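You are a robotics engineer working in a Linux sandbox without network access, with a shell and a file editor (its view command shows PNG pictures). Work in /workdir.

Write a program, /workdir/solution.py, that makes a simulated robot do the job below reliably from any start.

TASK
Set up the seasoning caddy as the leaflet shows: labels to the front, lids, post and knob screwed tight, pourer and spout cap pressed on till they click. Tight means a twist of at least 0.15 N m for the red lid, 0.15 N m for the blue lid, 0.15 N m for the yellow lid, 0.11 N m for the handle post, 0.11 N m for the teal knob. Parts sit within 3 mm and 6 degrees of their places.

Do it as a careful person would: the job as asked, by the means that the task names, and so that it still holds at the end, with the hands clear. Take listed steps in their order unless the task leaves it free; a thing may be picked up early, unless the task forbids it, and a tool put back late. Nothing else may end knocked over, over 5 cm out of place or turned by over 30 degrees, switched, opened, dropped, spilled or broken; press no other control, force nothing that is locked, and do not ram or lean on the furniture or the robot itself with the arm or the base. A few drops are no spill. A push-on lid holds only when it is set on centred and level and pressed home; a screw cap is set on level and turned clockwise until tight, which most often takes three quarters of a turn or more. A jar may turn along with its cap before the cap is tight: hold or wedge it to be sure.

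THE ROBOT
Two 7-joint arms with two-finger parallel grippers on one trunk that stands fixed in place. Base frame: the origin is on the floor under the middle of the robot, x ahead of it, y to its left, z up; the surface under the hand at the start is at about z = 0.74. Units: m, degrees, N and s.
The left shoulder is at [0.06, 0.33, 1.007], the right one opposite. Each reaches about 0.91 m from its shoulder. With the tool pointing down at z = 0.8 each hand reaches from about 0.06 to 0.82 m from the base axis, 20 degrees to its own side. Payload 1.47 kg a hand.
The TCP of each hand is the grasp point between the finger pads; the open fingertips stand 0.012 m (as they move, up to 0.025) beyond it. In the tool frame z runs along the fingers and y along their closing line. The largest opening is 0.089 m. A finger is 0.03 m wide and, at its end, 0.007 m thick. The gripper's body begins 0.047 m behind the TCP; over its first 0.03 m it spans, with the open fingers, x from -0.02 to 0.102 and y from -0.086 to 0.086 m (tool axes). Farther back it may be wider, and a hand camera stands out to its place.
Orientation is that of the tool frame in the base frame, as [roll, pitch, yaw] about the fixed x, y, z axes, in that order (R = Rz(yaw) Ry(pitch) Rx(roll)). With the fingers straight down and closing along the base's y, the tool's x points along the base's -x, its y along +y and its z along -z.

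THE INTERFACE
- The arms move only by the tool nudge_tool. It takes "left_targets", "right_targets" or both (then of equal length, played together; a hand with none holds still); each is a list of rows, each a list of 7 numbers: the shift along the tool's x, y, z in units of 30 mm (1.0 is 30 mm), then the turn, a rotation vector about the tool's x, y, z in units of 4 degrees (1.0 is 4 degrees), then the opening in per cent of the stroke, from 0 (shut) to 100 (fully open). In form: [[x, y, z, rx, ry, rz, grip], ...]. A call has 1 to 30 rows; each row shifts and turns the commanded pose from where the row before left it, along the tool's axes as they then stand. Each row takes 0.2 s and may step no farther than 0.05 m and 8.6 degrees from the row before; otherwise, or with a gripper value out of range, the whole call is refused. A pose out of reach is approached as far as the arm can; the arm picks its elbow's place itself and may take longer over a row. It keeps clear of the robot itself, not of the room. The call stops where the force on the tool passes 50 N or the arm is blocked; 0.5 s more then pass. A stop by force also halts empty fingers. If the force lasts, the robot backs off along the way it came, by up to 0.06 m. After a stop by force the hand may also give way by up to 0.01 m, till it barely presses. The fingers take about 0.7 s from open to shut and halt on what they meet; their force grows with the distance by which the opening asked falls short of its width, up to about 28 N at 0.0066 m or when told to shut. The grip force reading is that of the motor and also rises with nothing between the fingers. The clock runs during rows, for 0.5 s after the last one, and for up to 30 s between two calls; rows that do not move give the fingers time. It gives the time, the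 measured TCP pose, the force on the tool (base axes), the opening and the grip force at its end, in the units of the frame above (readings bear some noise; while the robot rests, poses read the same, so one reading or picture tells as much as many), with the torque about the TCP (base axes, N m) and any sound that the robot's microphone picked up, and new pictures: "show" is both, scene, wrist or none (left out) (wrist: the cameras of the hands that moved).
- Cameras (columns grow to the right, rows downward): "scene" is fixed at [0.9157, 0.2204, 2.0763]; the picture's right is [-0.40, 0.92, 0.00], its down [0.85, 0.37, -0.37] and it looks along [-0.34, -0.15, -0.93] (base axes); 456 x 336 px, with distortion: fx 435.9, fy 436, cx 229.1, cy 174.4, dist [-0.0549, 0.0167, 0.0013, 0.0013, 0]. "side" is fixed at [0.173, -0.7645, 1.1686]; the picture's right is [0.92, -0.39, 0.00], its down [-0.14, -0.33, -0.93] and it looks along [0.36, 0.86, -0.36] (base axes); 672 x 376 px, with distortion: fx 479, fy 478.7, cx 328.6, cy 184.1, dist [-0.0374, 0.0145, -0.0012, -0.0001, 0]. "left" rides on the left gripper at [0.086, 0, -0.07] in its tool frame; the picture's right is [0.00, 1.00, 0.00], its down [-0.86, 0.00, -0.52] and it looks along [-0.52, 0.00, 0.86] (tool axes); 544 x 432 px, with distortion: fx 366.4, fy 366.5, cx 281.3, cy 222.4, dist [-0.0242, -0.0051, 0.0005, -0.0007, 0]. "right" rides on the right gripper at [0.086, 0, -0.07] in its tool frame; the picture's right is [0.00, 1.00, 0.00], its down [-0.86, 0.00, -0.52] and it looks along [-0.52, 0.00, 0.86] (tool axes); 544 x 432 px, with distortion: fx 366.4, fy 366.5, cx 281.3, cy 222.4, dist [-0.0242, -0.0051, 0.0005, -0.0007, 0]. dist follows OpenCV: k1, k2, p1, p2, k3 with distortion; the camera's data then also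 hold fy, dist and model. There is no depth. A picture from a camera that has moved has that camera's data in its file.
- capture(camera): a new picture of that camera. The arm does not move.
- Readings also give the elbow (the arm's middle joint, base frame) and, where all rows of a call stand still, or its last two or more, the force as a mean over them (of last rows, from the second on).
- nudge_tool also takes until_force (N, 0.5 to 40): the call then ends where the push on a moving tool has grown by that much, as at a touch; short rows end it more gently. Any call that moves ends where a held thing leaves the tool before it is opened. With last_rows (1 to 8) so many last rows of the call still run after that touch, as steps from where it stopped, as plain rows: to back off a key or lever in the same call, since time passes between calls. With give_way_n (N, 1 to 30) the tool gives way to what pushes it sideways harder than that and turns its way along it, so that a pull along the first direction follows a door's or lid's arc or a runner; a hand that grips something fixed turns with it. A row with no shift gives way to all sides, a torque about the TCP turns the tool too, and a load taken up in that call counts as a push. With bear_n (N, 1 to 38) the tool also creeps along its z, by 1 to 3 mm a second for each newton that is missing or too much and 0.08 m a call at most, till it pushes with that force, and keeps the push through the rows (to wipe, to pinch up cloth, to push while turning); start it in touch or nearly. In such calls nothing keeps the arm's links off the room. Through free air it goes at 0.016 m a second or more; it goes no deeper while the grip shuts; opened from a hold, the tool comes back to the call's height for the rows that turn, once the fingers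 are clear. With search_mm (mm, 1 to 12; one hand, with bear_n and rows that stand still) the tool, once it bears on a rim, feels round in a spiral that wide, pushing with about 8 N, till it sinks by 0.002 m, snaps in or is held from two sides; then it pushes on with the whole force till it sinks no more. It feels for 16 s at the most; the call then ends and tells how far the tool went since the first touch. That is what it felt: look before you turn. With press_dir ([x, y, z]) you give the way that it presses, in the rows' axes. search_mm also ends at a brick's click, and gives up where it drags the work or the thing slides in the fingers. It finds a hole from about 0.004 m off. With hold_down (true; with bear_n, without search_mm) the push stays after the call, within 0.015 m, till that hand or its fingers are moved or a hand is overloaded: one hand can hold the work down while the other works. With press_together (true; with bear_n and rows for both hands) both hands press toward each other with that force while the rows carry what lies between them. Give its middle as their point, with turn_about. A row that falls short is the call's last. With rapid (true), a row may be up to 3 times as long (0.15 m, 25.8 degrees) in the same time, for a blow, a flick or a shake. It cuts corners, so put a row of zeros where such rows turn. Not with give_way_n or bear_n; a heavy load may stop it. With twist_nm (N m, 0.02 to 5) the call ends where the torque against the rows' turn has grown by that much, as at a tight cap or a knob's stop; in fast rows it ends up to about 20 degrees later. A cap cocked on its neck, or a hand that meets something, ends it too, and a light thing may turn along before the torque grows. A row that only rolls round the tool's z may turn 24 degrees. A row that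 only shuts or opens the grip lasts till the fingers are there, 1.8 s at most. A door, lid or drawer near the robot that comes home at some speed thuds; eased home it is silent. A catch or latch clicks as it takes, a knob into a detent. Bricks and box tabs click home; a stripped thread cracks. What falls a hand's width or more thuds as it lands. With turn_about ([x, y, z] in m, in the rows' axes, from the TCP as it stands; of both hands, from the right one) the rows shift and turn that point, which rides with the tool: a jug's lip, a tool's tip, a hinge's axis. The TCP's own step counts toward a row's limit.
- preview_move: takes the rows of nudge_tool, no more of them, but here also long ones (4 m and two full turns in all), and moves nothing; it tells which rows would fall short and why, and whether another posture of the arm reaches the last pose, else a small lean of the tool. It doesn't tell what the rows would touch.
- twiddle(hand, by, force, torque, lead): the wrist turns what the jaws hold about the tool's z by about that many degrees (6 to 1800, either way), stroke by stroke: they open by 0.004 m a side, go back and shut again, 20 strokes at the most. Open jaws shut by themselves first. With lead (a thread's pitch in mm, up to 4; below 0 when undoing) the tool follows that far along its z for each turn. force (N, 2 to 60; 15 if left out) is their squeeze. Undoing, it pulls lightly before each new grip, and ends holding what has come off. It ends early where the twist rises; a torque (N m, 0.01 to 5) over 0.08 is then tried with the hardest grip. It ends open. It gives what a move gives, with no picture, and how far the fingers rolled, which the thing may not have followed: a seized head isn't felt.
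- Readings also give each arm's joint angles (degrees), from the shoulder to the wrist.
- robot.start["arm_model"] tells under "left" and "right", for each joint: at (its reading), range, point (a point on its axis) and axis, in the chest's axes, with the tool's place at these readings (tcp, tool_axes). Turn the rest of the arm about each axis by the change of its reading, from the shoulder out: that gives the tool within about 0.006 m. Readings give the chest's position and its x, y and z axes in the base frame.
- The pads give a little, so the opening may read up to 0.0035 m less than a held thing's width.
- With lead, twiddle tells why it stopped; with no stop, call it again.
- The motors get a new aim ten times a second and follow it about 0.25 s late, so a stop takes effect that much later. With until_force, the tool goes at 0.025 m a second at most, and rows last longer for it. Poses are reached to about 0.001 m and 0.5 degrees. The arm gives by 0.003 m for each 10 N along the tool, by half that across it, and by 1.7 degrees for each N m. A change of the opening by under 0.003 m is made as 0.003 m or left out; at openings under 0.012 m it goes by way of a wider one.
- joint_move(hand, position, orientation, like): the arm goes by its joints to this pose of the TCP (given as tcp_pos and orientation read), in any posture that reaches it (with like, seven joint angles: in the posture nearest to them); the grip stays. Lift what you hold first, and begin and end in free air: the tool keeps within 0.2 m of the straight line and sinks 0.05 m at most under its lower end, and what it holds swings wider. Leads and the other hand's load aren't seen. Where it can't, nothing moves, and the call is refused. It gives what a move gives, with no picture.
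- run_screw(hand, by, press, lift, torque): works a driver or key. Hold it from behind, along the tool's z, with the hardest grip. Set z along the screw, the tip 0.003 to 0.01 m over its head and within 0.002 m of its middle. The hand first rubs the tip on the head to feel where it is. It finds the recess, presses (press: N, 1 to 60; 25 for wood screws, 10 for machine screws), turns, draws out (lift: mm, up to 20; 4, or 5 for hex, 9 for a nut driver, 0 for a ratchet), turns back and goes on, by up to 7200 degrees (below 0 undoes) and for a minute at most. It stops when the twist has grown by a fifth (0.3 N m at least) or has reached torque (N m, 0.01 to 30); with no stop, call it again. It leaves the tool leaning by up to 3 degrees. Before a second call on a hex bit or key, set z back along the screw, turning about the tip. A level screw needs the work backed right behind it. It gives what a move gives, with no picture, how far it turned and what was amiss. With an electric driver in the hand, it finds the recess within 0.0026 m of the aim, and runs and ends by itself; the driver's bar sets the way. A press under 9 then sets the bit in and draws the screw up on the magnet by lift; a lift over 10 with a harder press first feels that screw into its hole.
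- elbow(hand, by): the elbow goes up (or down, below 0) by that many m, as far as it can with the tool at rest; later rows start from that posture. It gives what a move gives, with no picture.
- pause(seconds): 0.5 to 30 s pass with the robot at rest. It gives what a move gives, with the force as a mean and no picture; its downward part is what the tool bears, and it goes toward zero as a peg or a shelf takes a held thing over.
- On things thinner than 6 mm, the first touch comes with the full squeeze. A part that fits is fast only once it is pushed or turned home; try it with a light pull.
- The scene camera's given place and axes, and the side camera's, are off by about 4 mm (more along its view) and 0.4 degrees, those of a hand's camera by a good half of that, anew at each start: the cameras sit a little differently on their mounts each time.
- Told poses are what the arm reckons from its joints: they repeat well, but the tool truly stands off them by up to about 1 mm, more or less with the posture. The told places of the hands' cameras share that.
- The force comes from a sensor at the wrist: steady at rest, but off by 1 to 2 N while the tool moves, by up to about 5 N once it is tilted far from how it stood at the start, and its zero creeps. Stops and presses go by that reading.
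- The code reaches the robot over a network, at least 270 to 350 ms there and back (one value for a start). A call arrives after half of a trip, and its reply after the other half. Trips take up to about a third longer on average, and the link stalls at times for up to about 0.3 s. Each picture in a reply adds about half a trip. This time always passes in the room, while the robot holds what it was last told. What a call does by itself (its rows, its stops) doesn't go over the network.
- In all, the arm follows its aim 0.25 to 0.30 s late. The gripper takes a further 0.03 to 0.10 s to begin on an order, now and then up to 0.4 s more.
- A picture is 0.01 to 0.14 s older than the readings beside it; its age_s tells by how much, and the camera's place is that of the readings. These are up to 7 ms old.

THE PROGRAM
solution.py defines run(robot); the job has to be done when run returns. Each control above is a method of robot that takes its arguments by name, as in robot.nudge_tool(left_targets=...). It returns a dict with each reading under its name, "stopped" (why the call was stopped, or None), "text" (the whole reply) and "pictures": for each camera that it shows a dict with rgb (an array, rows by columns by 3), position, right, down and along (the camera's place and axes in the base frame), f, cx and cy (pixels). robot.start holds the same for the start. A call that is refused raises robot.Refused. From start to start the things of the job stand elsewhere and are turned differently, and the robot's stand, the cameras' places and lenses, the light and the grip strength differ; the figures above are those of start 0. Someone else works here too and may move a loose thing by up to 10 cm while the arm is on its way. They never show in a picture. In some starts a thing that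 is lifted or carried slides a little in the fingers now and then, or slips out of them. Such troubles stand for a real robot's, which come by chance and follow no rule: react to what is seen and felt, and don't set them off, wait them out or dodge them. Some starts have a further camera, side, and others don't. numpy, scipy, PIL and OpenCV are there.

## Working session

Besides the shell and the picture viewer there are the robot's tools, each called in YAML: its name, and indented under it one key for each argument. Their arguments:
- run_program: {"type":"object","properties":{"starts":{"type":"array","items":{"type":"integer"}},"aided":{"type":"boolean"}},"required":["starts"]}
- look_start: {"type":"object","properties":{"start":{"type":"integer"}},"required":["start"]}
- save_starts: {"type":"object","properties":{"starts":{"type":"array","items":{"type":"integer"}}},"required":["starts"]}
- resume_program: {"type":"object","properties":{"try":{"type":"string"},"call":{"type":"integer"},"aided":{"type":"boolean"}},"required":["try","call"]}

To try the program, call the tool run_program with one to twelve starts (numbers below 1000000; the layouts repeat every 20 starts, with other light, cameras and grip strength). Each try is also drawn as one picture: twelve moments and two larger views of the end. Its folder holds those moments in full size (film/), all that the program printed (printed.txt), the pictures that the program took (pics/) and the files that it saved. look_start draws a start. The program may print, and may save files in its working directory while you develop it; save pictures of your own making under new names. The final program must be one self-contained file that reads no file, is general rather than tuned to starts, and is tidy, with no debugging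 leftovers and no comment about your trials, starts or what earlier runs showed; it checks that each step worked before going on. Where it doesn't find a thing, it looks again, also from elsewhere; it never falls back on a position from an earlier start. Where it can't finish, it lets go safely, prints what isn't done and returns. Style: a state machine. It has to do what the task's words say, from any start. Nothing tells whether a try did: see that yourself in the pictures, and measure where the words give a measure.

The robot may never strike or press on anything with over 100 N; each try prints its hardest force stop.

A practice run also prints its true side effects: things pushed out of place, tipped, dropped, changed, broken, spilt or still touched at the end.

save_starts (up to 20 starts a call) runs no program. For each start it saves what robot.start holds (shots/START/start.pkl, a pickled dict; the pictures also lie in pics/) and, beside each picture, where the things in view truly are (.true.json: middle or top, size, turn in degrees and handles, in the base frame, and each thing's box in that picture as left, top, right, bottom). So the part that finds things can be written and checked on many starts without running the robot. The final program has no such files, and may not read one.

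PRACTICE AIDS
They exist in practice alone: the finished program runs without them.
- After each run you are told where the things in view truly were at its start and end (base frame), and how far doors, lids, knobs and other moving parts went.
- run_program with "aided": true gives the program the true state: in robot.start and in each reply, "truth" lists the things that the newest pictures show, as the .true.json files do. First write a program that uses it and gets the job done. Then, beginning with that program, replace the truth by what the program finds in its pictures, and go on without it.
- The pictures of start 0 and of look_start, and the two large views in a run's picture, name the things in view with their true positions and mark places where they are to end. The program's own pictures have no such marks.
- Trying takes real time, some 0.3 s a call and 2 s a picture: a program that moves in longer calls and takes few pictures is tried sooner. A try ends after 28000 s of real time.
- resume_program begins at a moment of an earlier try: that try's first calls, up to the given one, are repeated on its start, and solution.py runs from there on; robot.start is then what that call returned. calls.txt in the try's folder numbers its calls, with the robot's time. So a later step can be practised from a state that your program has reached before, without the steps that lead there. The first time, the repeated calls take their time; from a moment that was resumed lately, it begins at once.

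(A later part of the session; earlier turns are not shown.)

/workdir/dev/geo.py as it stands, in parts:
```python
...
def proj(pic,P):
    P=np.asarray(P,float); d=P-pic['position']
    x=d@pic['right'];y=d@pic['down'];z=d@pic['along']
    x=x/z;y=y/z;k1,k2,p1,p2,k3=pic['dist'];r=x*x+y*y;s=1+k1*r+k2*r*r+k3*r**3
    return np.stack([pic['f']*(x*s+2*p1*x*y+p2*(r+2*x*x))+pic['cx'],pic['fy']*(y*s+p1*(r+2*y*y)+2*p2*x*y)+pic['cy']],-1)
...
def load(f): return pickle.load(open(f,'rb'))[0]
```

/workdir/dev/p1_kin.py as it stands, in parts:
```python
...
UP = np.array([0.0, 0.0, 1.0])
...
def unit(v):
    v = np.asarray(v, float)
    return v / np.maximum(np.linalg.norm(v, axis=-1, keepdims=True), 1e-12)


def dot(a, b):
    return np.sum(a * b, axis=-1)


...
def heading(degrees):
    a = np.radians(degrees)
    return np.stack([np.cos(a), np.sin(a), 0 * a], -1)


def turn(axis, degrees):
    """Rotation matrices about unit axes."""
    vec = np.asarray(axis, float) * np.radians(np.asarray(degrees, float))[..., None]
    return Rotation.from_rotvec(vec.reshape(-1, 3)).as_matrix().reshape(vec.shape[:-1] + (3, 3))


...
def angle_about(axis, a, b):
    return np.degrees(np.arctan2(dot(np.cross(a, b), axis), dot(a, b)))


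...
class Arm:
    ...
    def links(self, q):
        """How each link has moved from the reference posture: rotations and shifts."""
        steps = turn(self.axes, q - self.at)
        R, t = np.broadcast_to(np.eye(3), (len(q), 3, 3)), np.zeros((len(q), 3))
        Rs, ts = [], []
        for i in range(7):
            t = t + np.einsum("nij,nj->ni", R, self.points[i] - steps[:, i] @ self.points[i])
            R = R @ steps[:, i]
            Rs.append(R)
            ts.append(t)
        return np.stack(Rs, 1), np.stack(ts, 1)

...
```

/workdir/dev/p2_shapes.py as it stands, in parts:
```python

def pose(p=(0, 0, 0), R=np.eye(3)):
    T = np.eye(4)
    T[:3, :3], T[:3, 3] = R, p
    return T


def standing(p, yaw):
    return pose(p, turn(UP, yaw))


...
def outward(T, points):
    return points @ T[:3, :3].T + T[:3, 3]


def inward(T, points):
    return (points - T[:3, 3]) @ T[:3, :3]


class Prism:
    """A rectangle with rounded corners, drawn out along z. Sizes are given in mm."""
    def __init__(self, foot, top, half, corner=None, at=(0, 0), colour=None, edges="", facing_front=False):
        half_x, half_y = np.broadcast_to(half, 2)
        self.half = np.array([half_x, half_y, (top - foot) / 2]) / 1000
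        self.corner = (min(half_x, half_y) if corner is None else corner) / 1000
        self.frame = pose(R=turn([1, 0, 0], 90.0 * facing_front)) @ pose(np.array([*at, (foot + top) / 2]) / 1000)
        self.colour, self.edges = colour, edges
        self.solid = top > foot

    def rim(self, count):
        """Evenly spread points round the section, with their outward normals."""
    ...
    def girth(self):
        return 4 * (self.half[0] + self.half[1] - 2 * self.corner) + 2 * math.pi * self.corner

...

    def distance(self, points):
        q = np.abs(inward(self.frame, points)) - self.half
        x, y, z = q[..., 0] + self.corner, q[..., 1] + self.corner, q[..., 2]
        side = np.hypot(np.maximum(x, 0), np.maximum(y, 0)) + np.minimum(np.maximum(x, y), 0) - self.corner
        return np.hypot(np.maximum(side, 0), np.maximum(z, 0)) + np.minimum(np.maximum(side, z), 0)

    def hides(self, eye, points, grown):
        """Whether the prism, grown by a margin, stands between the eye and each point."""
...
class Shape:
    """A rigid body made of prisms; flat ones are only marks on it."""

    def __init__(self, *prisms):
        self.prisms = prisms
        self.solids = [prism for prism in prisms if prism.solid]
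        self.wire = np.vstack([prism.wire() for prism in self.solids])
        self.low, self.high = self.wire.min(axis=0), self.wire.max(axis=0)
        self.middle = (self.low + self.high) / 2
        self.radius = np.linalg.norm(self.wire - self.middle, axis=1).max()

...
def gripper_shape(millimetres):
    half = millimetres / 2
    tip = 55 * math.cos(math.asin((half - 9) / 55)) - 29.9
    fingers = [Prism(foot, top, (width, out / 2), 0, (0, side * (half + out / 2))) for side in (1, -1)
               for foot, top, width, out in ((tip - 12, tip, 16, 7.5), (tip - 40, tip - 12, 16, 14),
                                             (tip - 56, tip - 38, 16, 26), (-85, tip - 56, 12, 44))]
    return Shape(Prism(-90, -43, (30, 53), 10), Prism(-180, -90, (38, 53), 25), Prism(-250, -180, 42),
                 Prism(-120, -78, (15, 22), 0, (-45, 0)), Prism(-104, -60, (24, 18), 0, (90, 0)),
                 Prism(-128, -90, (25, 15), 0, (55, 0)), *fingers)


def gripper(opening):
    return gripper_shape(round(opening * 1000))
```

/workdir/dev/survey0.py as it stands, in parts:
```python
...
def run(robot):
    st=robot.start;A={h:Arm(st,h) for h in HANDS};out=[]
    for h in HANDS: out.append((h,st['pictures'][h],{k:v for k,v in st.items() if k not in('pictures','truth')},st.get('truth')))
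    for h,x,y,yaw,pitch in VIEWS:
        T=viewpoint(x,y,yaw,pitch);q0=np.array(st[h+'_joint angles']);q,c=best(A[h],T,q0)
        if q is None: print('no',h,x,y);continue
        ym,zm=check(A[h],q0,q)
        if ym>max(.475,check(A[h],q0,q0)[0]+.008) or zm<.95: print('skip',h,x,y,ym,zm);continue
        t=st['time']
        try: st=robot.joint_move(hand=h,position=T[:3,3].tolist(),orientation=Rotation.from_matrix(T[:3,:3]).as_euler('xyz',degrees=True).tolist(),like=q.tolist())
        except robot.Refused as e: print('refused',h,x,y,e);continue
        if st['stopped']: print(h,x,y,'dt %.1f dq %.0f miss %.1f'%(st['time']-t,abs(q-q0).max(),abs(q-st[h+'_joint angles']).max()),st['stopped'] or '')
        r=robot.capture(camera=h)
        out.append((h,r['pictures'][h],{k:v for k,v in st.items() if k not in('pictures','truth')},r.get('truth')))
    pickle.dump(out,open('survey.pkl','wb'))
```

run_program:
  starts: [16,17,18,19]
  aided: true

```text
start 16: the program ran to its end; ended at 39 s after 20 calls; force stops 0; side effects: none; picture: runs/018_start16/film.png
truly, at the start (base frame, m): bamboo caddy base middle [0.493, -0.033, 0.769], turned 80.0 degrees; garlic shaker middle [0.561, 0.361, 0.783], turned 30.0 degrees; sifter top middle [0.396, 0.292, 0.748], turned 36.0 degrees; salt shaker middle [0.25, 0.229, 0.783], turned 108.0 degrees; sifter top middle [0.366, 0.062, 0.748], turned 173.0 degrees; pepper shaker middle [0.429, 0.374, 0.783], turned -142.0 degrees; sifter top middle [0.413, 0.198, 0.748], turned -100.0 degrees; oyster sauce cruet middle [0.533, 0.245, 0.796], turned 175.0 degrees; teal spice spoon middle [0.388, -0.347, 0.802], turned -129.0 degrees; red lid middle [0.339, -0.016, 0.752], turned -98.0 degrees; blue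 lid middle [0.326, 0.133, 0.752], turned -73.0 degrees; yellow lid middle [0.273, 0.057, 0.752], turned 157.0 degrees; green pourer middle [0.343, -0.112, 0.759], turned -119.0 degrees; black spout cap middle [0.399, -0.256, 0.751], turned -54.0 degrees; handle post middle [0.47, -0.25, 0.811], turned -78.0 degrees; teal knob middle [0.307, -0.216, 0.757], turned -59.0 degrees
truly, at the end (base frame, m): bamboo caddy base middle [0.493, -0.033, 0.769], turned 80.0 degrees; garlic shaker middle [0.561, 0.361, 0.783], turned 30.0 degrees; sifter top middle [0.396, 0.292, 0.748], turned 36.0 degrees; salt shaker middle [0.25, 0.229, 0.783], turned 108.0 degrees; sifter top middle [0.366, 0.062, 0.748], turned 173.0 degrees; pepper shaker middle [0.429, 0.374, 0.783], turned -142.0 degrees; sifter top middle [0.413, 0.198, 0.748], turned -100.0 degrees; oyster sauce cruet middle [0.533, 0.245, 0.796], turned 175.0 degrees; teal spice spoon middle [0.388, -0.347, 0.802], turned -129.0 degrees; red lid middle [0.339, -0.016, 0.752], turned -98.0 degrees; blue lid middle [0.326, 0.133, 0.752], turned -73.0 degrees; yellow lid middle [0.273, 0.057, 0.752], turned 157.0 degrees; green pourer middle [0.343, -0.112, 0.759], turned -119.0 degrees; black spout cap middle [0.399, -0.256, 0.751], turned -54.0 degrees; handle post middle [0.47, -0.25, 0.811], turned -78.0 degrees; teal knob middle [0.307, -0.216, 0.757], turned -59.0 degrees
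skip right 0.35 -0.18 -0.065161332697567 0.9186892226126006

start 17: the program ran to its end; ended at 36 s after 22 calls; force stops 0; side effects: none; picture: runs/018_start17/film.png
truly, at the start (base frame, m): bamboo caddy base middle [0.647, 0.008, 0.769], turned -80.0 degrees; garlic shaker middle [0.452, 0.193, 0.783], turned -31.0 degrees; sifter top middle [0.413, -0.191, 0.748], turned 60.0 degrees; salt shaker middle [0.407, 0.454, 0.783], turned -28.0 degrees; sifter top middle [0.504, 0.096, 0.748], turned 80.0 degrees; pepper shaker middle [0.428, 0.359, 0.783], turned -134.0 degrees; sifter top middle [0.628, -0.351, 0.748], turned 13.0 degrees; oyster sauce cruet middle [0.58, 0.255, 0.796], turned 30.0 degrees; teal spice spoon middle [0.44, -0.364, 0.802], turned -128.0 degrees; red lid middle [0.509, -0.018, 0.752], turned -57.0 degrees; blue lid middle [0.43, -0.008, 0.752], turned -108.0 degrees; yellow lid middle [0.438, 0.096, 0.752], turned -86.0 degrees; green pourer middle [0.516, -0.129, 0.759], turned -108.0 degrees; black spout cap middle [0.459, -0.096, 0.749], turned 107.0 degrees; handle post middle [0.564, -0.195, 0.811], turned -116.0 degrees; teal knob middle [0.48, -0.269, 0.757], turned -118.0 degrees
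truly, at the end (base frame, m): bamboo caddy base middle [0.647, 0.008, 0.769], turned -80.0 degrees; garlic shaker middle [0.452, 0.193, 0.783], turned -31.0 degrees; sifter top middle [0.413, -0.191, 0.748], turned 60.0 degrees; salt shaker middle [0.407, 0.454, 0.783], turned -28.0 degrees; sifter top middle [0.504, 0.096, 0.748], turned 80.0 degrees; pepper shaker middle [0.428, 0.359, 0.783], turned -134.0 degrees; sifter top middle [0.628, -0.351, 0.748], turned 13.0 degrees; oyster sauce cruet middle [0.58, 0.255, 0.796], turned 30.0 degrees; teal spice spoon middle [0.44, -0.364, 0.802], turned -128.0 degrees; red lid middle [0.509, -0.018, 0.752], turned -57.0 degrees; blue lid middle [0.43, -0.008, 0.752], turned -108.0 degrees; yellow lid middle [0.438, 0.096, 0.752], turned -86.0 degrees; green pourer middle [0.516, -0.129, 0.759], turned -108.0 degrees; black spout cap middle [0.459, -0.096, 0.749], turned 107.0 degrees; handle post middle [0.564, -0.195, 0.811], turned -116.0 degrees; teal knob middle [0.48, -0.269, 0.757], turned -118.0 degrees

start 18: the program ran to its end; ended at 39 s after 22 calls; force stops 0; side effects: none; picture: runs/018_start18/film.png
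truly, at the start (base frame, m): bamboo caddy base middle [0.586, 0.172, 0.769], turned -71.0 degrees; garlic shaker middle [0.427, 0.31, 0.783], turned 74.0 degrees; sifter top middle [0.459, -0.23, 0.748], turned 67.0 degrees; salt shaker middle [0.438, 0.494, 0.783], turned -3.0 degrees; sifter top middle [0.44, 0.079, 0.748], turned 52.0 degrees; pepper shaker middle [0.476, 0.417, 0.783], turned 177.0 degrees; sifter top middle [0.537, -0.167, 0.748], turned -27.0 degrees; oyster sauce cruet middle [0.68, 0.441, 0.796], turned 52.0 degrees; teal spice spoon middle [0.363, -0.25, 0.802], turned -98.0 degrees; red lid middle [0.343, 0.026, 0.752], turned -77.0 degrees; blue lid middle [0.377, 0.136, 0.752], turned -93.0 degrees; yellow lid middle [0.385, 0.21, 0.752], turned 151.0 degrees; green pourer middle [0.452, -0.048, 0.759], turned 12.0 degrees; black spout cap middle [0.39, -0.1, 0.749], turned 178.0 degrees; handle post middle [0.613, -0.063, 0.811], turned -91.0 degrees; teal knob middle [0.533, -0.046, 0.757], turned 154.0 degrees
truly, at the end (base frame, m): bamboo caddy base middle [0.586, 0.172, 0.769], turned -71.0 degrees; garlic shaker middle [0.427, 0.31, 0.783], turned 74.0 degrees; sifter top middle [0.459, -0.23, 0.748], turned 67.0 degrees; salt shaker middle [0.438, 0.494, 0.783], turned -3.0 degrees; sifter top middle [0.44, 0.079, 0.748], turned 52.0 degrees; pepper shaker middle [0.476, 0.417, 0.783], turned 177.0 degrees; sifter top middle [0.537, -0.167, 0.748], turned -27.0 degrees; oyster sauce cruet middle [0.68, 0.441, 0.796], turned 52.0 degrees; teal spice spoon middle [0.363, -0.25, 0.802], turned -98.0 degrees; red lid middle [0.343, 0.026, 0.752], turned -77.0 degrees; blue lid middle [0.377, 0.136, 0.752], turned -93.0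 degrees; yellow lid middle [0.385, 0.21, 0.752], turned 151.0 degrees; green pourer middle [0.452, -0.048, 0.759], turned 12.0 degrees; black spout cap middle [0.39, -0.1, 0.749], turned 178.0 degrees; handle post middle [0.613, -0.063, 0.811], turned -91.0 degrees; teal knob middle [0.533, -0.046, 0.757], turned 154.0 degrees

start 19: the program ran to its end; ended at 37 s after 22 calls; force stops 0; side effects: none; picture: runs/018_start19/film.png
truly, at the start (base frame, m): bamboo caddy base middle [0.495, 0.085, 0.769], turned 89.0 degrees; garlic shaker middle [0.292, 0.269, 0.783], turned 85.0 degrees; sifter top middle [0.357, 0.207, 0.748], turned -151.0 degrees; salt shaker middle [0.231, 0.342, 0.783], turned -58.0 degrees; sifter top middle [0.33, 0.36, 0.748], turned 76.0 degrees; pepper shaker middle [0.529, 0.337, 0.783], turned -84.0 degrees; sifter top middle [0.375, -0.011, 0.748], turned 1.0 degrees; oyster sauce cruet middle [0.406, 0.31, 0.796], turned -58.0 degrees; teal spice spoon middle [0.39, -0.295, 0.802], turned -67.0 degrees; red lid middle [0.277, 0.051, 0.752], turned -79.0 degrees; blue lid middle [0.3, 0.122, 0.752], turned -91.0 degrees; yellow lid middle [0.282, 0.203, 0.752], turned -87.0 degrees; green pourer middle [0.37, -0.074, 0.759], turned -68.0 degrees; black spout cap middle [0.33, 0.041, 0.751], turned -115.0 degrees; handle post middle [0.43, -0.184, 0.811], turned -58.0 degrees; teal knob middle [0.269, -0.11, 0.757], turned -85.0 degrees
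truly, at the end (base frame, m): bamboo caddy base middle [0.495, 0.085, 0.769], turned 89.0 degrees; garlic shaker middle [0.292, 0.269, 0.783], turned 85.0 degrees; sifter top middle [0.357, 0.207, 0.748], turned -151.0 degrees; salt shaker middle [0.231, 0.342, 0.783], turned -58.0 degrees; sifter top middle [0.33, 0.36, 0.748], turned 76.0 degrees; pepper shaker middle [0.529, 0.337, 0.783], turned -84.0 degrees; sifter top middle [0.375, -0.011, 0.748], turned 1.0 degrees; oyster sauce cruet middle [0.406, 0.31, 0.796], turned -58.0 degrees; teal spice spoon middle [0.39, -0.295, 0.802], turned -67.0 degrees; red lid middle [0.277, 0.051, 0.752], turned -79.0 degrees; blue lid middle [0.3, 0.122, 0.752], turned -91.0 degrees; yellow lid middle [0.282, 0.203, 0.752], turned -87.0 degrees; green pourer middle [0.37, -0.074, 0.759], turned -68.0 degrees; black spout cap middle [0.33, 0.041, 0.751], turned -115.0 degrees; handle post middle [0.43, -0.184, 0.811], turned -58.0 degrees; teal knob middle [0.269, -0.11, 0.757], turned -85.0 degrees
```

```bash
cd /workdir; mkdir -p data; for i in $(seq 0 19); do cp runs/01[678]_start$i/survey.pkl data/survey$i.pkl; done
cat > dev/show.py <<'EOF'
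import cv2,numpy as np
def mont(ims,cols,sc=1,out='/workdir/pics/m.png',names=None):
    ims=[cv2.resize(np.ascontiguousarray(i[:,:,::-1]) if i.ndim==3 else cv2.cvtColor(i,cv2.COLOR_GRAY2BGR),None,fx=sc,fy=sc,interpolation=cv2.INTER_CUBIC if sc>1 else cv2.INTER_AREA) for i in ims]
    if names:
        for i,n in zip(ims,names): cv2.putText(i,str(n),(3,14),0,.5,(0,255,255),1)
    H=max(i.shape[0] for i in ims);W=max(i.shape[1] for i in ims)
    ims=[cv2.copyMakeBorder(i,0,H-i.shape[0],0,W-i.shape[1],0) for i in ims]
    while len(ims)%cols: ims.append(ims[0]*0)
    cv2.imwrite(out,np.vstack([np.hstack(ims[r:r+cols]) for r in range(0,len(ims),cols)]))
EOF
python3 -c "
import pickle,sys;sys.path.insert(0,'dev');from show import *
d=pickle.load(open('data/survey12.pkl','rb'));mont([v[1]['rgb'] for v in d[1:]],4,.85,names=range(1,13))"
```

```text
(no output)
```

View /workdir/pics/m.png

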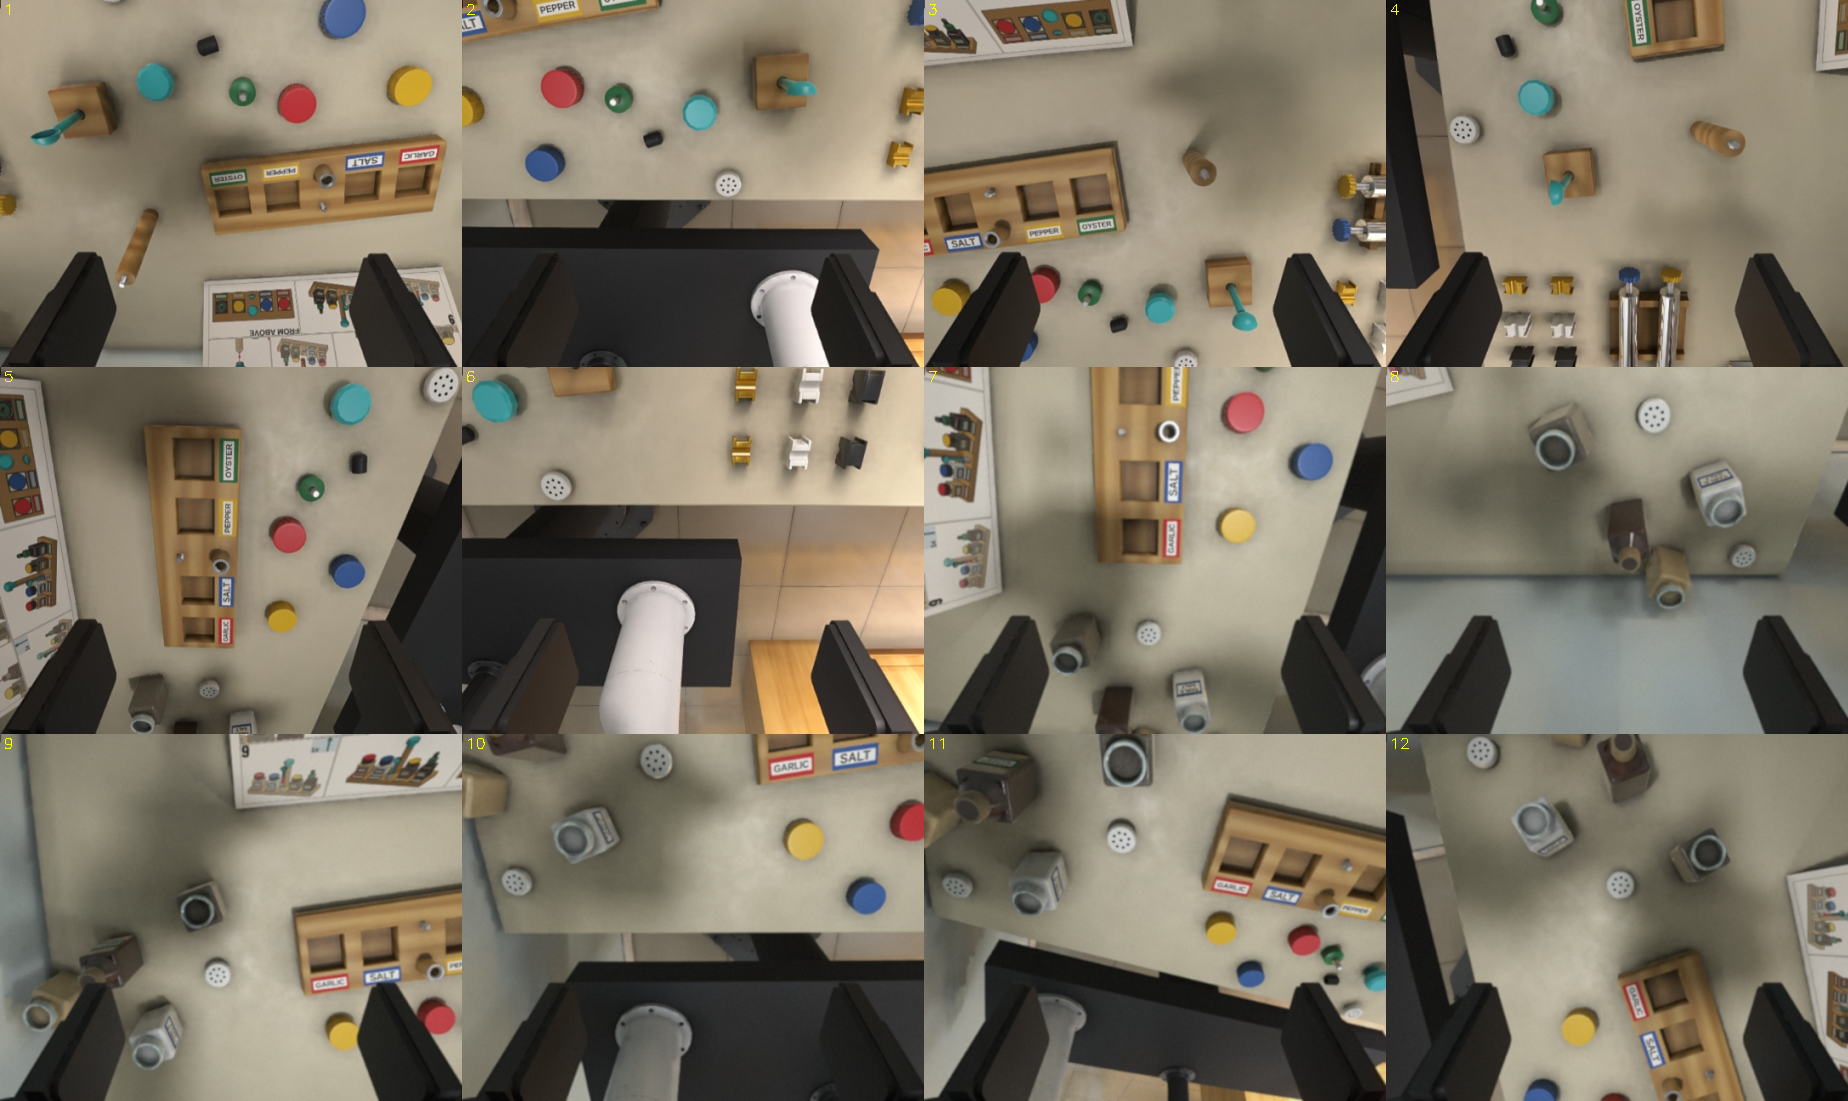

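```bash
cd /workdir; cat > dev/data.py <<'EOF'
import pickle,sys,numpy as np
sys.path.insert(0,'/workdir/dev')
SHORT={'bamboo caddy base':'caddy','garlic shaker':'garlic','salt shaker':'salt','pepper shaker':'pepper','oyster sauce cruet':'cruet','sifter top':'sifter','red lid':'red lid','blue lid':'blue lid','yellow lid':'yellow lid','green pourer':'pourer','black spout cap':'cap','handle post':'post','teal knob':'knob','teal spice spoon':'spoon'}
def survey(i):
    d=pickle.load(open(f'/workdir/data/survey{i}.pkl','rb'));T={}
    for v in d:
        for t in v[3] or []: T[(t['name'],tuple(t['centre']))]=dict(t,kind=SHORT[t['name']])
    return d,list(T.values())
EOF
cat > /tmp/c.py <<'EOF'
import sys;sys.path.insert(0,'/workdir/dev')
from data import *;from geo import *;import cv2
np.set_printoptions(precision=2,suppress=True,linewidth=160)
M=np.array([[1,-1,0],[0,-1,1],[1/3,1/3,1/3]])
def feats(pic):
    f=(np.log(cv2.GaussianBlur(pic['rgb'].astype(np.float32),(0,0),.8)+8)@M.T).astype(np.float32)
    return f
rows={}
for i in range(20):
    d,T=survey(i);line=[]
    for h,pic,st,tr in d:
        f=feats(pic)
        X,Y=np.meshgrid(np.arange(.36,.7,.01),np.arange(-.35,.42,.01));uv=proj(pic,np.stack([X,Y,X*0+.74],-1).reshape(-1,3))
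        ok=(uv[:,0]>0)&(uv[:,0]<543)&(uv[:,1]>0)&(uv[:,1]<280);uv=uv[ok].astype(int)
        s=f[uv[:,1],uv[:,0]]
        if len(s)<50: continue
        m=np.median(s,0)
        for _ in range(5): m=s[np.linalg.norm((s-m)[:,:2],axis=1)<.06].mean(0) if (np.linalg.norm((s-m)[:,:2],axis=1)<.06).any() else m
        line.append((h[0],m))
    if i<8:
        for h in 'lr':
            a=np.array([m for k,m in line if k==h]);print(i,h,a.mean(0),a.std(0))
EOF
python3 /tmp/c.py
```

```text
0 l [ 0.07 -0.16  4.94] [0.01 0.   0.1 ]
0 r [ 0.09 -0.16  5.16] [0.   0.   0.04]
1 l [ 0.05 -0.16  4.63] [0.01 0.01 0.1 ]
1 r [ 0.02 -0.14  4.82] [0.   0.01 0.09]
2 l [ 0.04 -0.14  4.96] [0.   0.   0.08]
2 r [ 0.09 -0.17  5.01] [0.   0.01 0.06]
3 l [ 0.08 -0.18  4.87] [0.   0.   0.07]
3 r [ 0.12 -0.2   4.96] [0.   0.   0.05]
4 l [ 0.09 -0.16  4.8 ] [0.   0.01 0.14]
4 r [ 0.09 -0.16  5.19] [0.   0.01 0.07]
5 l [ 0.06 -0.15  4.87] [0.   0.01 0.13]
5 r [ 0.06 -0.16  5.1 ] [0.  0.  0.1]
6 l [ 0.06 -0.16  4.97] [0.01 0.   0.06]
6 r [ 0.05 -0.12  5.05] [0.   0.01 0.09]
7 l [ 0.05 -0.16  4.9 ] [0.   0.   0.08]
7 r [ 0.08 -0.16  4.77] [0.   0.   0.05]
```

```bash
cd /workdir; cat > dev/p3_kinds.py <<'EOF'


TABLE = 0.74
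POCKETS = {"garlic": (-125, "red"), "salt": (-55, "blue"), "pepper": (55, "yellow"), "cruet": (125, "green")}


def bottle(name, *upper):
    colour = POCKETS[name][1]
    return Shape(*upper, Prism(23, 23, (18.5, 17.5), 0, (0, 31.5), colour, facing_front=True),
                 Prism(23, 23, (15, 12), 0, (0, 31.5), "white", facing_front=True))


def shaker(name):
    return bottle(name, Prism(0, 68, 23, 3, colour=name, edges="bst"), Prism(68, 86, 18, colour="glass", edges="st"),
                  Prism(86, 86, 15, edges="t"))


def lid(colour):
    return Shape(Prism(0, 23, 22, colour=colour, edges="bst"))


SHAPES = {
    "caddy": Shape(Prism(0, 30, (160, 55), 2, colour="wood", edges="t"), Prism(30, 44, 4, at=(0, 20)),
                   Prism(30, 58, 11, at=(0, -34), edges="t"),
                   *(mark for x, colour in POCKETS.values() for mark in (
                       Prism(30, 30, 24, 0, (x, 0), edges="t"), Prism(30, 30, (25, 11), 0, (x, -41), colour, "t"),
                       Prism(30, 30, (22, 6.5), 0, (x, -41), "white", "t")))),
    "garlic": shaker("garlic"), "salt": shaker("salt"), "pepper": shaker("pepper"),
    "cruet": bottle("cruet", Prism(0, 80, 23, 3, colour="sauce", edges="bs"), Prism(80, 94, 16, colour="sauce"),
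                    Prism(94, 112, 12, colour="tan", edges="st"), Prism(112, 112, 9, edges="t")),
    "sifter": Shape(Prism(0, 8, 14), Prism(8, 17, 17.3, colour="white", edges="bst"),
                    *(Prism(17, 17, 1.8, at=9.5 * heading(a)[:2]) for a in range(0))),
    "red lid": lid("red"), "blue lid": lid("blue"), "yellow lid": lid("yellow"),
    "pourer": Shape(Prism(0, 18, 16, colour="green", edges="bst"), Prism(18, 38, 4, edges="s")),
    "cap": Shape(Prism(0, 22, 9, colour="black", edges="bst")),
    "post": Shape(Prism(0, 130, 12.5, colour="wood", edges="bst"), Prism(130, 142, 4, edges="s")),
    "knob": Shape(Prism(0, 16, 13, colour="teal", edges="bs"), Prism(16, 30, 20.5, colour="teal", edges="bs"),
                  Prism(30, 34, 18, colour="teal", edges="t")),
    "spoon": Shape(Prism(0, 87, 4.5, colour="teal", edges="s"),
                   Prism(-1, 6, 14, at=(0, 100), colour="teal", edges="t", facing_front=True)),
    "block": Shape(Prism(0, 30, 30, 2, colour="wood", edges="bst")),
}
EOF
cat > dev/p4_vision.py <<'EOF'


TINT = np.array([[1, -1, 0], [0, -1, 1], [1 / 3, 1 / 3, 1 / 3]], np.float32)


def sample(image, uv):
    """The picture's values at any array of pixel places."""
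    flat = np.resize(uv.reshape(-1, 2).astype(np.float32), (uv.size // 1024 + 1, 512, 2))
    values = cv2.remap(image, flat, None, cv2.INTER_LINEAR, borderMode=cv2.BORDER_REPLICATE)
    return values.reshape(-1, *image.shape[2:])[:uv.size // 2].reshape(*uv.shape[:-1], *image.shape[2:])


def tints(image):
    """Redness, blueness and brightness of each pixel against the table round it, on a log scale."""
    tint = np.log(image + 8) @ TINT.T
    small = cv2.resize(tint, None, fx=0.125, fy=0.125, interpolation=cv2.INTER_AREA)
    rough = np.abs(small[..., 2] - cv2.medianBlur(small[..., 2], 5))
    hue = np.array([0.07, -0.16], np.float32)
    for width in (0.08, 0.05, 0.03, 0.03):
        weight = np.exp(-np.sum((small[..., :2] - hue) ** 2, axis=2) / (2 * width ** 2) - (rough / 0.04) ** 2)
        weight = weight * (small[..., 2] > 3.9) + 1e-9
        hue = np.average(small[..., :2].reshape(-1, 2), axis=0, weights=weight.ravel()).astype(np.float32)
    light, amount = np.average(small[..., 2], weights=weight), 1e-3
    for blur in (10, 3):
        light = (cv2.GaussianBlur(weight * small[..., 2], (0, 0), blur) + amount * light) / (
            cv2.GaussianBlur(weight, (0, 0), blur) + amount)
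        amount = 0.02
    tint[..., :2] -= hue
    tint[..., 2] -= cv2.resize(light, image.shape[1::-1])
    return tint


def twisted(T, twist):
    """A pose shifted, and turned about its own origin, along the base's axes."""
    return pose(T[:3, 3] + twist[:3], Rotation.from_rotvec(twist[3:]).as_matrix() @ T[:3, :3])


class Camera:
    """Where a hand's camera sits: as told, and by how much that is off."""

    def __init__(self, picture, tool):
        self.mount = np.linalg.solve(tool, self.told(picture))
        self.error = np.zeros(6)

    @staticmethod
    def told(picture):
        axes = np.array([picture["right"], picture["down"], picture["along"]], float).T
        return pose(picture["position"], Rotation.from_matrix(axes).as_matrix())


class View:
    """A picture of a hand's camera."""

    def __init__(self, picture, camera, opening):
        self.camera, self.told = camera, camera.told(picture)
        self.tool = self.told @ np.linalg.inv(camera.mount)
        self.fingers = gripper(opening)
        self.focus = np.array([picture["f"], picture.get("fy", picture["f"])])
        self.centre = np.array([picture["cx"], picture["cy"]])
        self.lens = picture.get("dist", np.zeros(5))
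        self.image = cv2.GaussianBlur(picture["rgb"].astype(np.float32), (0, 0), 0.7)
        self.size = np.array(self.image.shape[1::-1])
        self.tint = tints(self.image)
        self.aim()

    def aim(self):
        self.frame = self.told @ twisted(pose(), self.camera.error)
        self.eye = self.frame[:3, 3]

    def project(self, points):
        local = inward(self.frame, points)
        x, y = np.moveaxis(np.clip(local[..., :2] / np.maximum(local[..., 2:], 1e-3), -1.5, 1.5), -1, 0)
        k1, k2, p1, p2, k3 = self.lens
        r = x * x + y * y
        scale = 1 + r * (k1 + r * (k2 + r * k3)) + 2 * p1 * y + 2 * p2 * x
        return np.stack([x * scale + p2 * r, y * scale + p1 * r], -1) * self.focus + self.centre

    def frames(self, uv, border=3):
        return ((uv > border) & (uv < self.size - 1 - border)).all(axis=-1)

    def shows(self, points, shape, T, others):
        """Which of a placed shape's points are in the picture and hidden by nothing."""
        seen = self.frames(self.project(points))
        way = outward(T, shape.middle) - self.eye
        for other, at, grown in [(shape, T, -0.0004), (self.fingers, self.tool, 0.002)] + [
                (thing.shape, thing.pose, 0.002) for thing in others]:
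            middle = outward(at, other.middle) - self.eye
            aside = middle - way * np.clip(middle @ way / (way @ way), 0, 1)
            if not seen.any() or np.linalg.norm(aside) > shape.radius + other.radius:
                continue
            eye, local = inward(at, self.eye), inward(at, points)
            for prism in other.in_sight:
                seen &= ~prism.hides(eye, local, grown)
        return seen


class Outline:
    """The edges that a placed shape should show in a view, and how they move in it with the shape."""

    def __init__(self, view, shape, T, others):
        eye = inward(T, view.eye)
        parts = [prism.edge_points(eye) for prism in shape.prisms if prism.edges]
        points, tangents = (np.vstack(a) for a in zip(*parts))
        self.which = np.concatenate([np.full(len(p[0]), i) for i, p in enumerate(parts)])
        points, tangents = outward(T, points), tangents @ T[:3, :3].T
        seen = view.shows(points, shape, T, others)
        self.which = self.which[seen]
        self.view, self.points = view, points[seen]
        self.uv = view.project(self.points)
        slopes = (view.project(self.points[:, None] + 1e-4 * np.eye(3)) - self.uv[:, None]) / 1e-4
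        along = np.einsum("ni,nij->nj", tangents[seen], slopes)
        self.normals = unit(along[:, ::-1] * [1, -1])
        self.push = np.einsum("nij,nj->ni", slopes, self.normals)
        self.motion = np.c_[self.push, np.cross(self.points - T[:3, 3], self.push)]
        self.length = np.minimum(np.linalg.norm(along, axis=1) * EDGE_SPACING / 2.5, 1)

    def contrast(self, reach):
        """The steps in colour across each edge, every half pixel to `reach` pixels either side."""
        offsets = np.arange(-2 * reach - 1, 2 * reach + 2) / 2
        line = sample(self.view.image, self.uv[:, None] + offsets[:, None] * self.normals[:, None])
        middle = line[:, 2 * reach - 3:2 * reach + 6].mean(axis=(1, 2))
        return np.linalg.norm(line[:, 2:] - line[:, :-2], axis=2) / (middle[:, None] + 25)

    def offsets(self, reach):
        """How many pixels away the nearest clear edge lies, and how clear it is, from 0 to 1."""
        step = self.contrast(reach + 1)
        before, here, after = step[:, :-2], step[:, 1:-1], step[:, 2:]
        places = np.arange(-2 * reach - 1, 2 * reach + 2) / 2 + 0.25 * (after - before) / np.maximum(
            2 * here - before - after, 1e-6)
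        clear = np.where((here >= before) & (here > after), here ** 2 / (here ** 2 + FAINT ** 2), 0)
        best = np.argmax(clear * np.sqrt(here) / (1 + (places / reach) ** 2), axis=1)[:, None]
        return np.clip(np.take_along_axis(places, best, 1)[:, 0], -9, 9), np.take_along_axis(clear, best, 1)[:, 0]
EOF
python3 - <<'EOF'
s=open('/workdir/dev/p2_shapes.py').read()
s=s.replace('''        self.solid = top > foot
''','''        self.solid = top > foot
        self.ring, self.normals = self.rim(max(12, int(self.girth() / EDGE_SPACING)))
''')
s=s.replace('''    def distance(self, points):
        q = np.abs(inward(self.frame''','''    def edge_points(self, eye):
        """Points and directions of the edges that face an eye: top rim, bottom rim and side outlines."""
        eye, height = inward(self.frame, eye), self.half[2]
        facing = (dot(eye - self.ring, self.normals) > 0) & self.solid
        points, tangents = [np.zeros((0, 3))], [np.zeros((0, 3))]
        for name, sign in (("t", 1), ("b", -1)):
            if name in self.edges:
                shown = facing | (sign * eye[2] > height)
                points.append(self.ring[shown] + sign * height * UP)
                tangents.append(np.cross(UP, self.normals[shown]))
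        if "s" in self.edges and facing.any():
            bearing = angle_about(UP, -eye * [1, 1, 0], self.ring - eye * [1, 1, 0])
            heights = np.arange(EDGE_SPACING / 2 - height, height, EDGE_SPACING)[:, None] * UP
            points += [self.ring[side] + heights for side in (bearing.argmin(), bearing.argmax())]
            tangents += [np.tile(UP, (2 * len(heights), 1))]
        return outward(self.frame, np.vstack(points)), np.vstack(tangents) @ self.frame[:3, :3].T

    def skin(self):
        """Points on the top and the side, away from their edges, with their normals."""
        inset = min(0.002, self.half[0] / 2) if self.solid else 0.0012
        rim, normals = self.rim(int(np.clip(self.girth() / 0.007, 8, 60)))
        points = [(rim - inset * normals) * size + self.half[2] * UP for size in ((1, 0.6) if self.solid else (1,))]
        facing = [np.tile(UP, (len(rim) * len(points), 1))]
        for z in np.arange(0.004 - self.half[2], self.half[2] - 0.002, 0.009):
            points.append(rim + z * UP)
            facing.append(normals)
        return outward(self.frame, np.vstack(points)), np.vstack(facing) @ self.frame[:3, :3].T

    def distance(self, points):
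        q = np.abs(inward(self.frame''')
s=s.replace('''    def __init__(self, *prisms):
        self.prisms = prisms
        self.solids = [prism for prism in prisms if prism.solid]
''','''    def __init__(self, *prisms, in_sight=None):
        self.prisms = prisms
        self.solids = [prism for prism in prisms if prism.solid]
        self.in_sight = self.solids[:in_sight]
''')
s=s.replace('''    def distance(self, points):
        return np.min([prism''','''    @functools.cached_property
    def paint(self):
        """Points of the surface that no later prism covers, with their normals and colours."""
        parts = []
        for i, prism in enumerate(self.prisms):
            if prism.colour:
                points, normals = prism.skin()
                bare = np.all([np.ones(len(points))] + [p.distance(points) > 0.001 for p in self.prisms[i + 1:]], 0)
                parts.append((points[bare], normals[bare], np.full(bare.sum(), prism.colour)))
        return [np.concatenate(a) for a in zip(*parts)]

    def distance(self, points):
        return np.min([prism''')
s=s.replace('''    fingers = [Prism(foot, top, (width, out / 2), 0, (0, side * (half + out / 2))) for side in (1, -1)
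               for foot, top, width, out in ((tip - 12, tip, 16, 7.5), (tip - 40, tip - 12, 16, 14),
                                             (tip - 56, tip - 38, 16, 26), (-85, tip - 56, 12, 44))]
    return Shape(Prism(-90, -43, (30, 53), 10), Prism(-180, -90, (38, 53), 25), Prism(-250, -180, 42),
                 Prism(-120, -78, (15, 22), 0, (-45, 0)), Prism(-104, -60, (24, 18), 0, (90, 0)),
                 Prism(-128, -90, (25, 15), 0, (55, 0)), *fingers)''','''    fingers = [Prism(foot, top, (width, out / 2), 0, (0, side * (half + out / 2)))
               for foot, top, width, out in ((tip - 12, tip, 16, 7.5), (tip - 40, tip - 12, 16, 14),
                                             (tip - 56, tip - 38, 16, 26), (-85, tip - 56, 12, 44))
               for side in (1, -1)]
    return Shape(*fingers, Prism(-90, -43, (30, 53), 10), Prism(-180, -90, (38, 53), 25), Prism(-250, -180, 42),
                 Prism(-120, -78, (15, 22), 0, (-45, 0)), Prism(-104, -60, (24, 18), 0, (90, 0)),
                 Prism(-128, -90, (25, 15), 0, (55, 0)), in_sight=6)''')
s=s.replace('''

def pose(p=''','''

EDGE_SPACING = 0.0025
FAINT = 0.06


def pose(p=''',1)
open('/workdir/dev/p2_shapes.py','w').write(s)
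EOF
cat > dev/lib.py <<'EOF'
import glob,sys,os
sys.path.insert(0,'/workdir/dev')
for f in sorted(glob.glob('/workdir/dev/p[0-9]_*.py')): exec(compile(open(f).read(),f,'exec'))
from data import *
from show import mont
np.set_printoptions(precision=2,suppress=True,linewidth=170)
def toolof(st,h): return pose(st[h+'_tcp_pos'],Rotation.from_euler('xyz',st[h+'_orientation'],degrees=True).as_matrix())
class TT:
    def __init__(s,kind,T): s.kind=s.name=kind;s.shape=SHAPES[kind];s.pose=T
def true_things(T):
    out=[]
    for t in T:
        c=np.array(t['centre'])
        if t['tilt']>45: P=pose(c,turn(UP,t['yaw'])@turn([0,1,0],90.))@pose([0,0,-t['size'][2]/2])
        else: P=standing([c[0],c[1],t['foot_top_z'][0]],t['yaw'])
        out.append(TT(t['kind'],P));out[-1].t=t
        if t['kind']=='spoon': out.append(TT('block',standing([c[0],c[1],.74],t['yaw'])))
    return out
def load_views(i):
    d,T=survey(i);cams={h:Camera(p,toolof(st,h)) for h,p,st,_ in d[:2]}
    return [View(p,cams[h],st[h+'_opening']) for h,p,st,_ in d],true_things(T),cams
def draw(v,things,sc=1,crop=None):
    im=cv2.resize(np.clip(v.image,0,255).astype(np.uint8),None,fx=sc,fy=sc,interpolation=cv2.INTER_CUBIC)
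    for t in things:
        o=Outline(v,t.shape,t.pose,[x for x in things if x is not t])
        for u in (o.uv+.5)*sc-.5: cv2.circle(im,(int(round(u[0])),int(round(u[1]))),0 if sc<3 else 1,(255,0,255),-1)
    if crop is not None:
        c=v.project(outward(crop[0].pose,crop[0].shape.middle))*sc
        im=cv2.getRectSubPix(im,(crop[1],crop[1]),(float(c[0]),float(c[1])))
    return im
EOF
cat > /tmp/c.py <<'EOF'
exec(open('/workdir/dev/lib.py').read())
import time
V,TH,c=load_views(12)
t=time.time();ims=[draw(V[k],TH,2) for k in (1,8)];print(time.time()-t)
mont(ims,2,.85)
EOF
python3 /tmp/c.py
```

```text
0.16489410400390625
```

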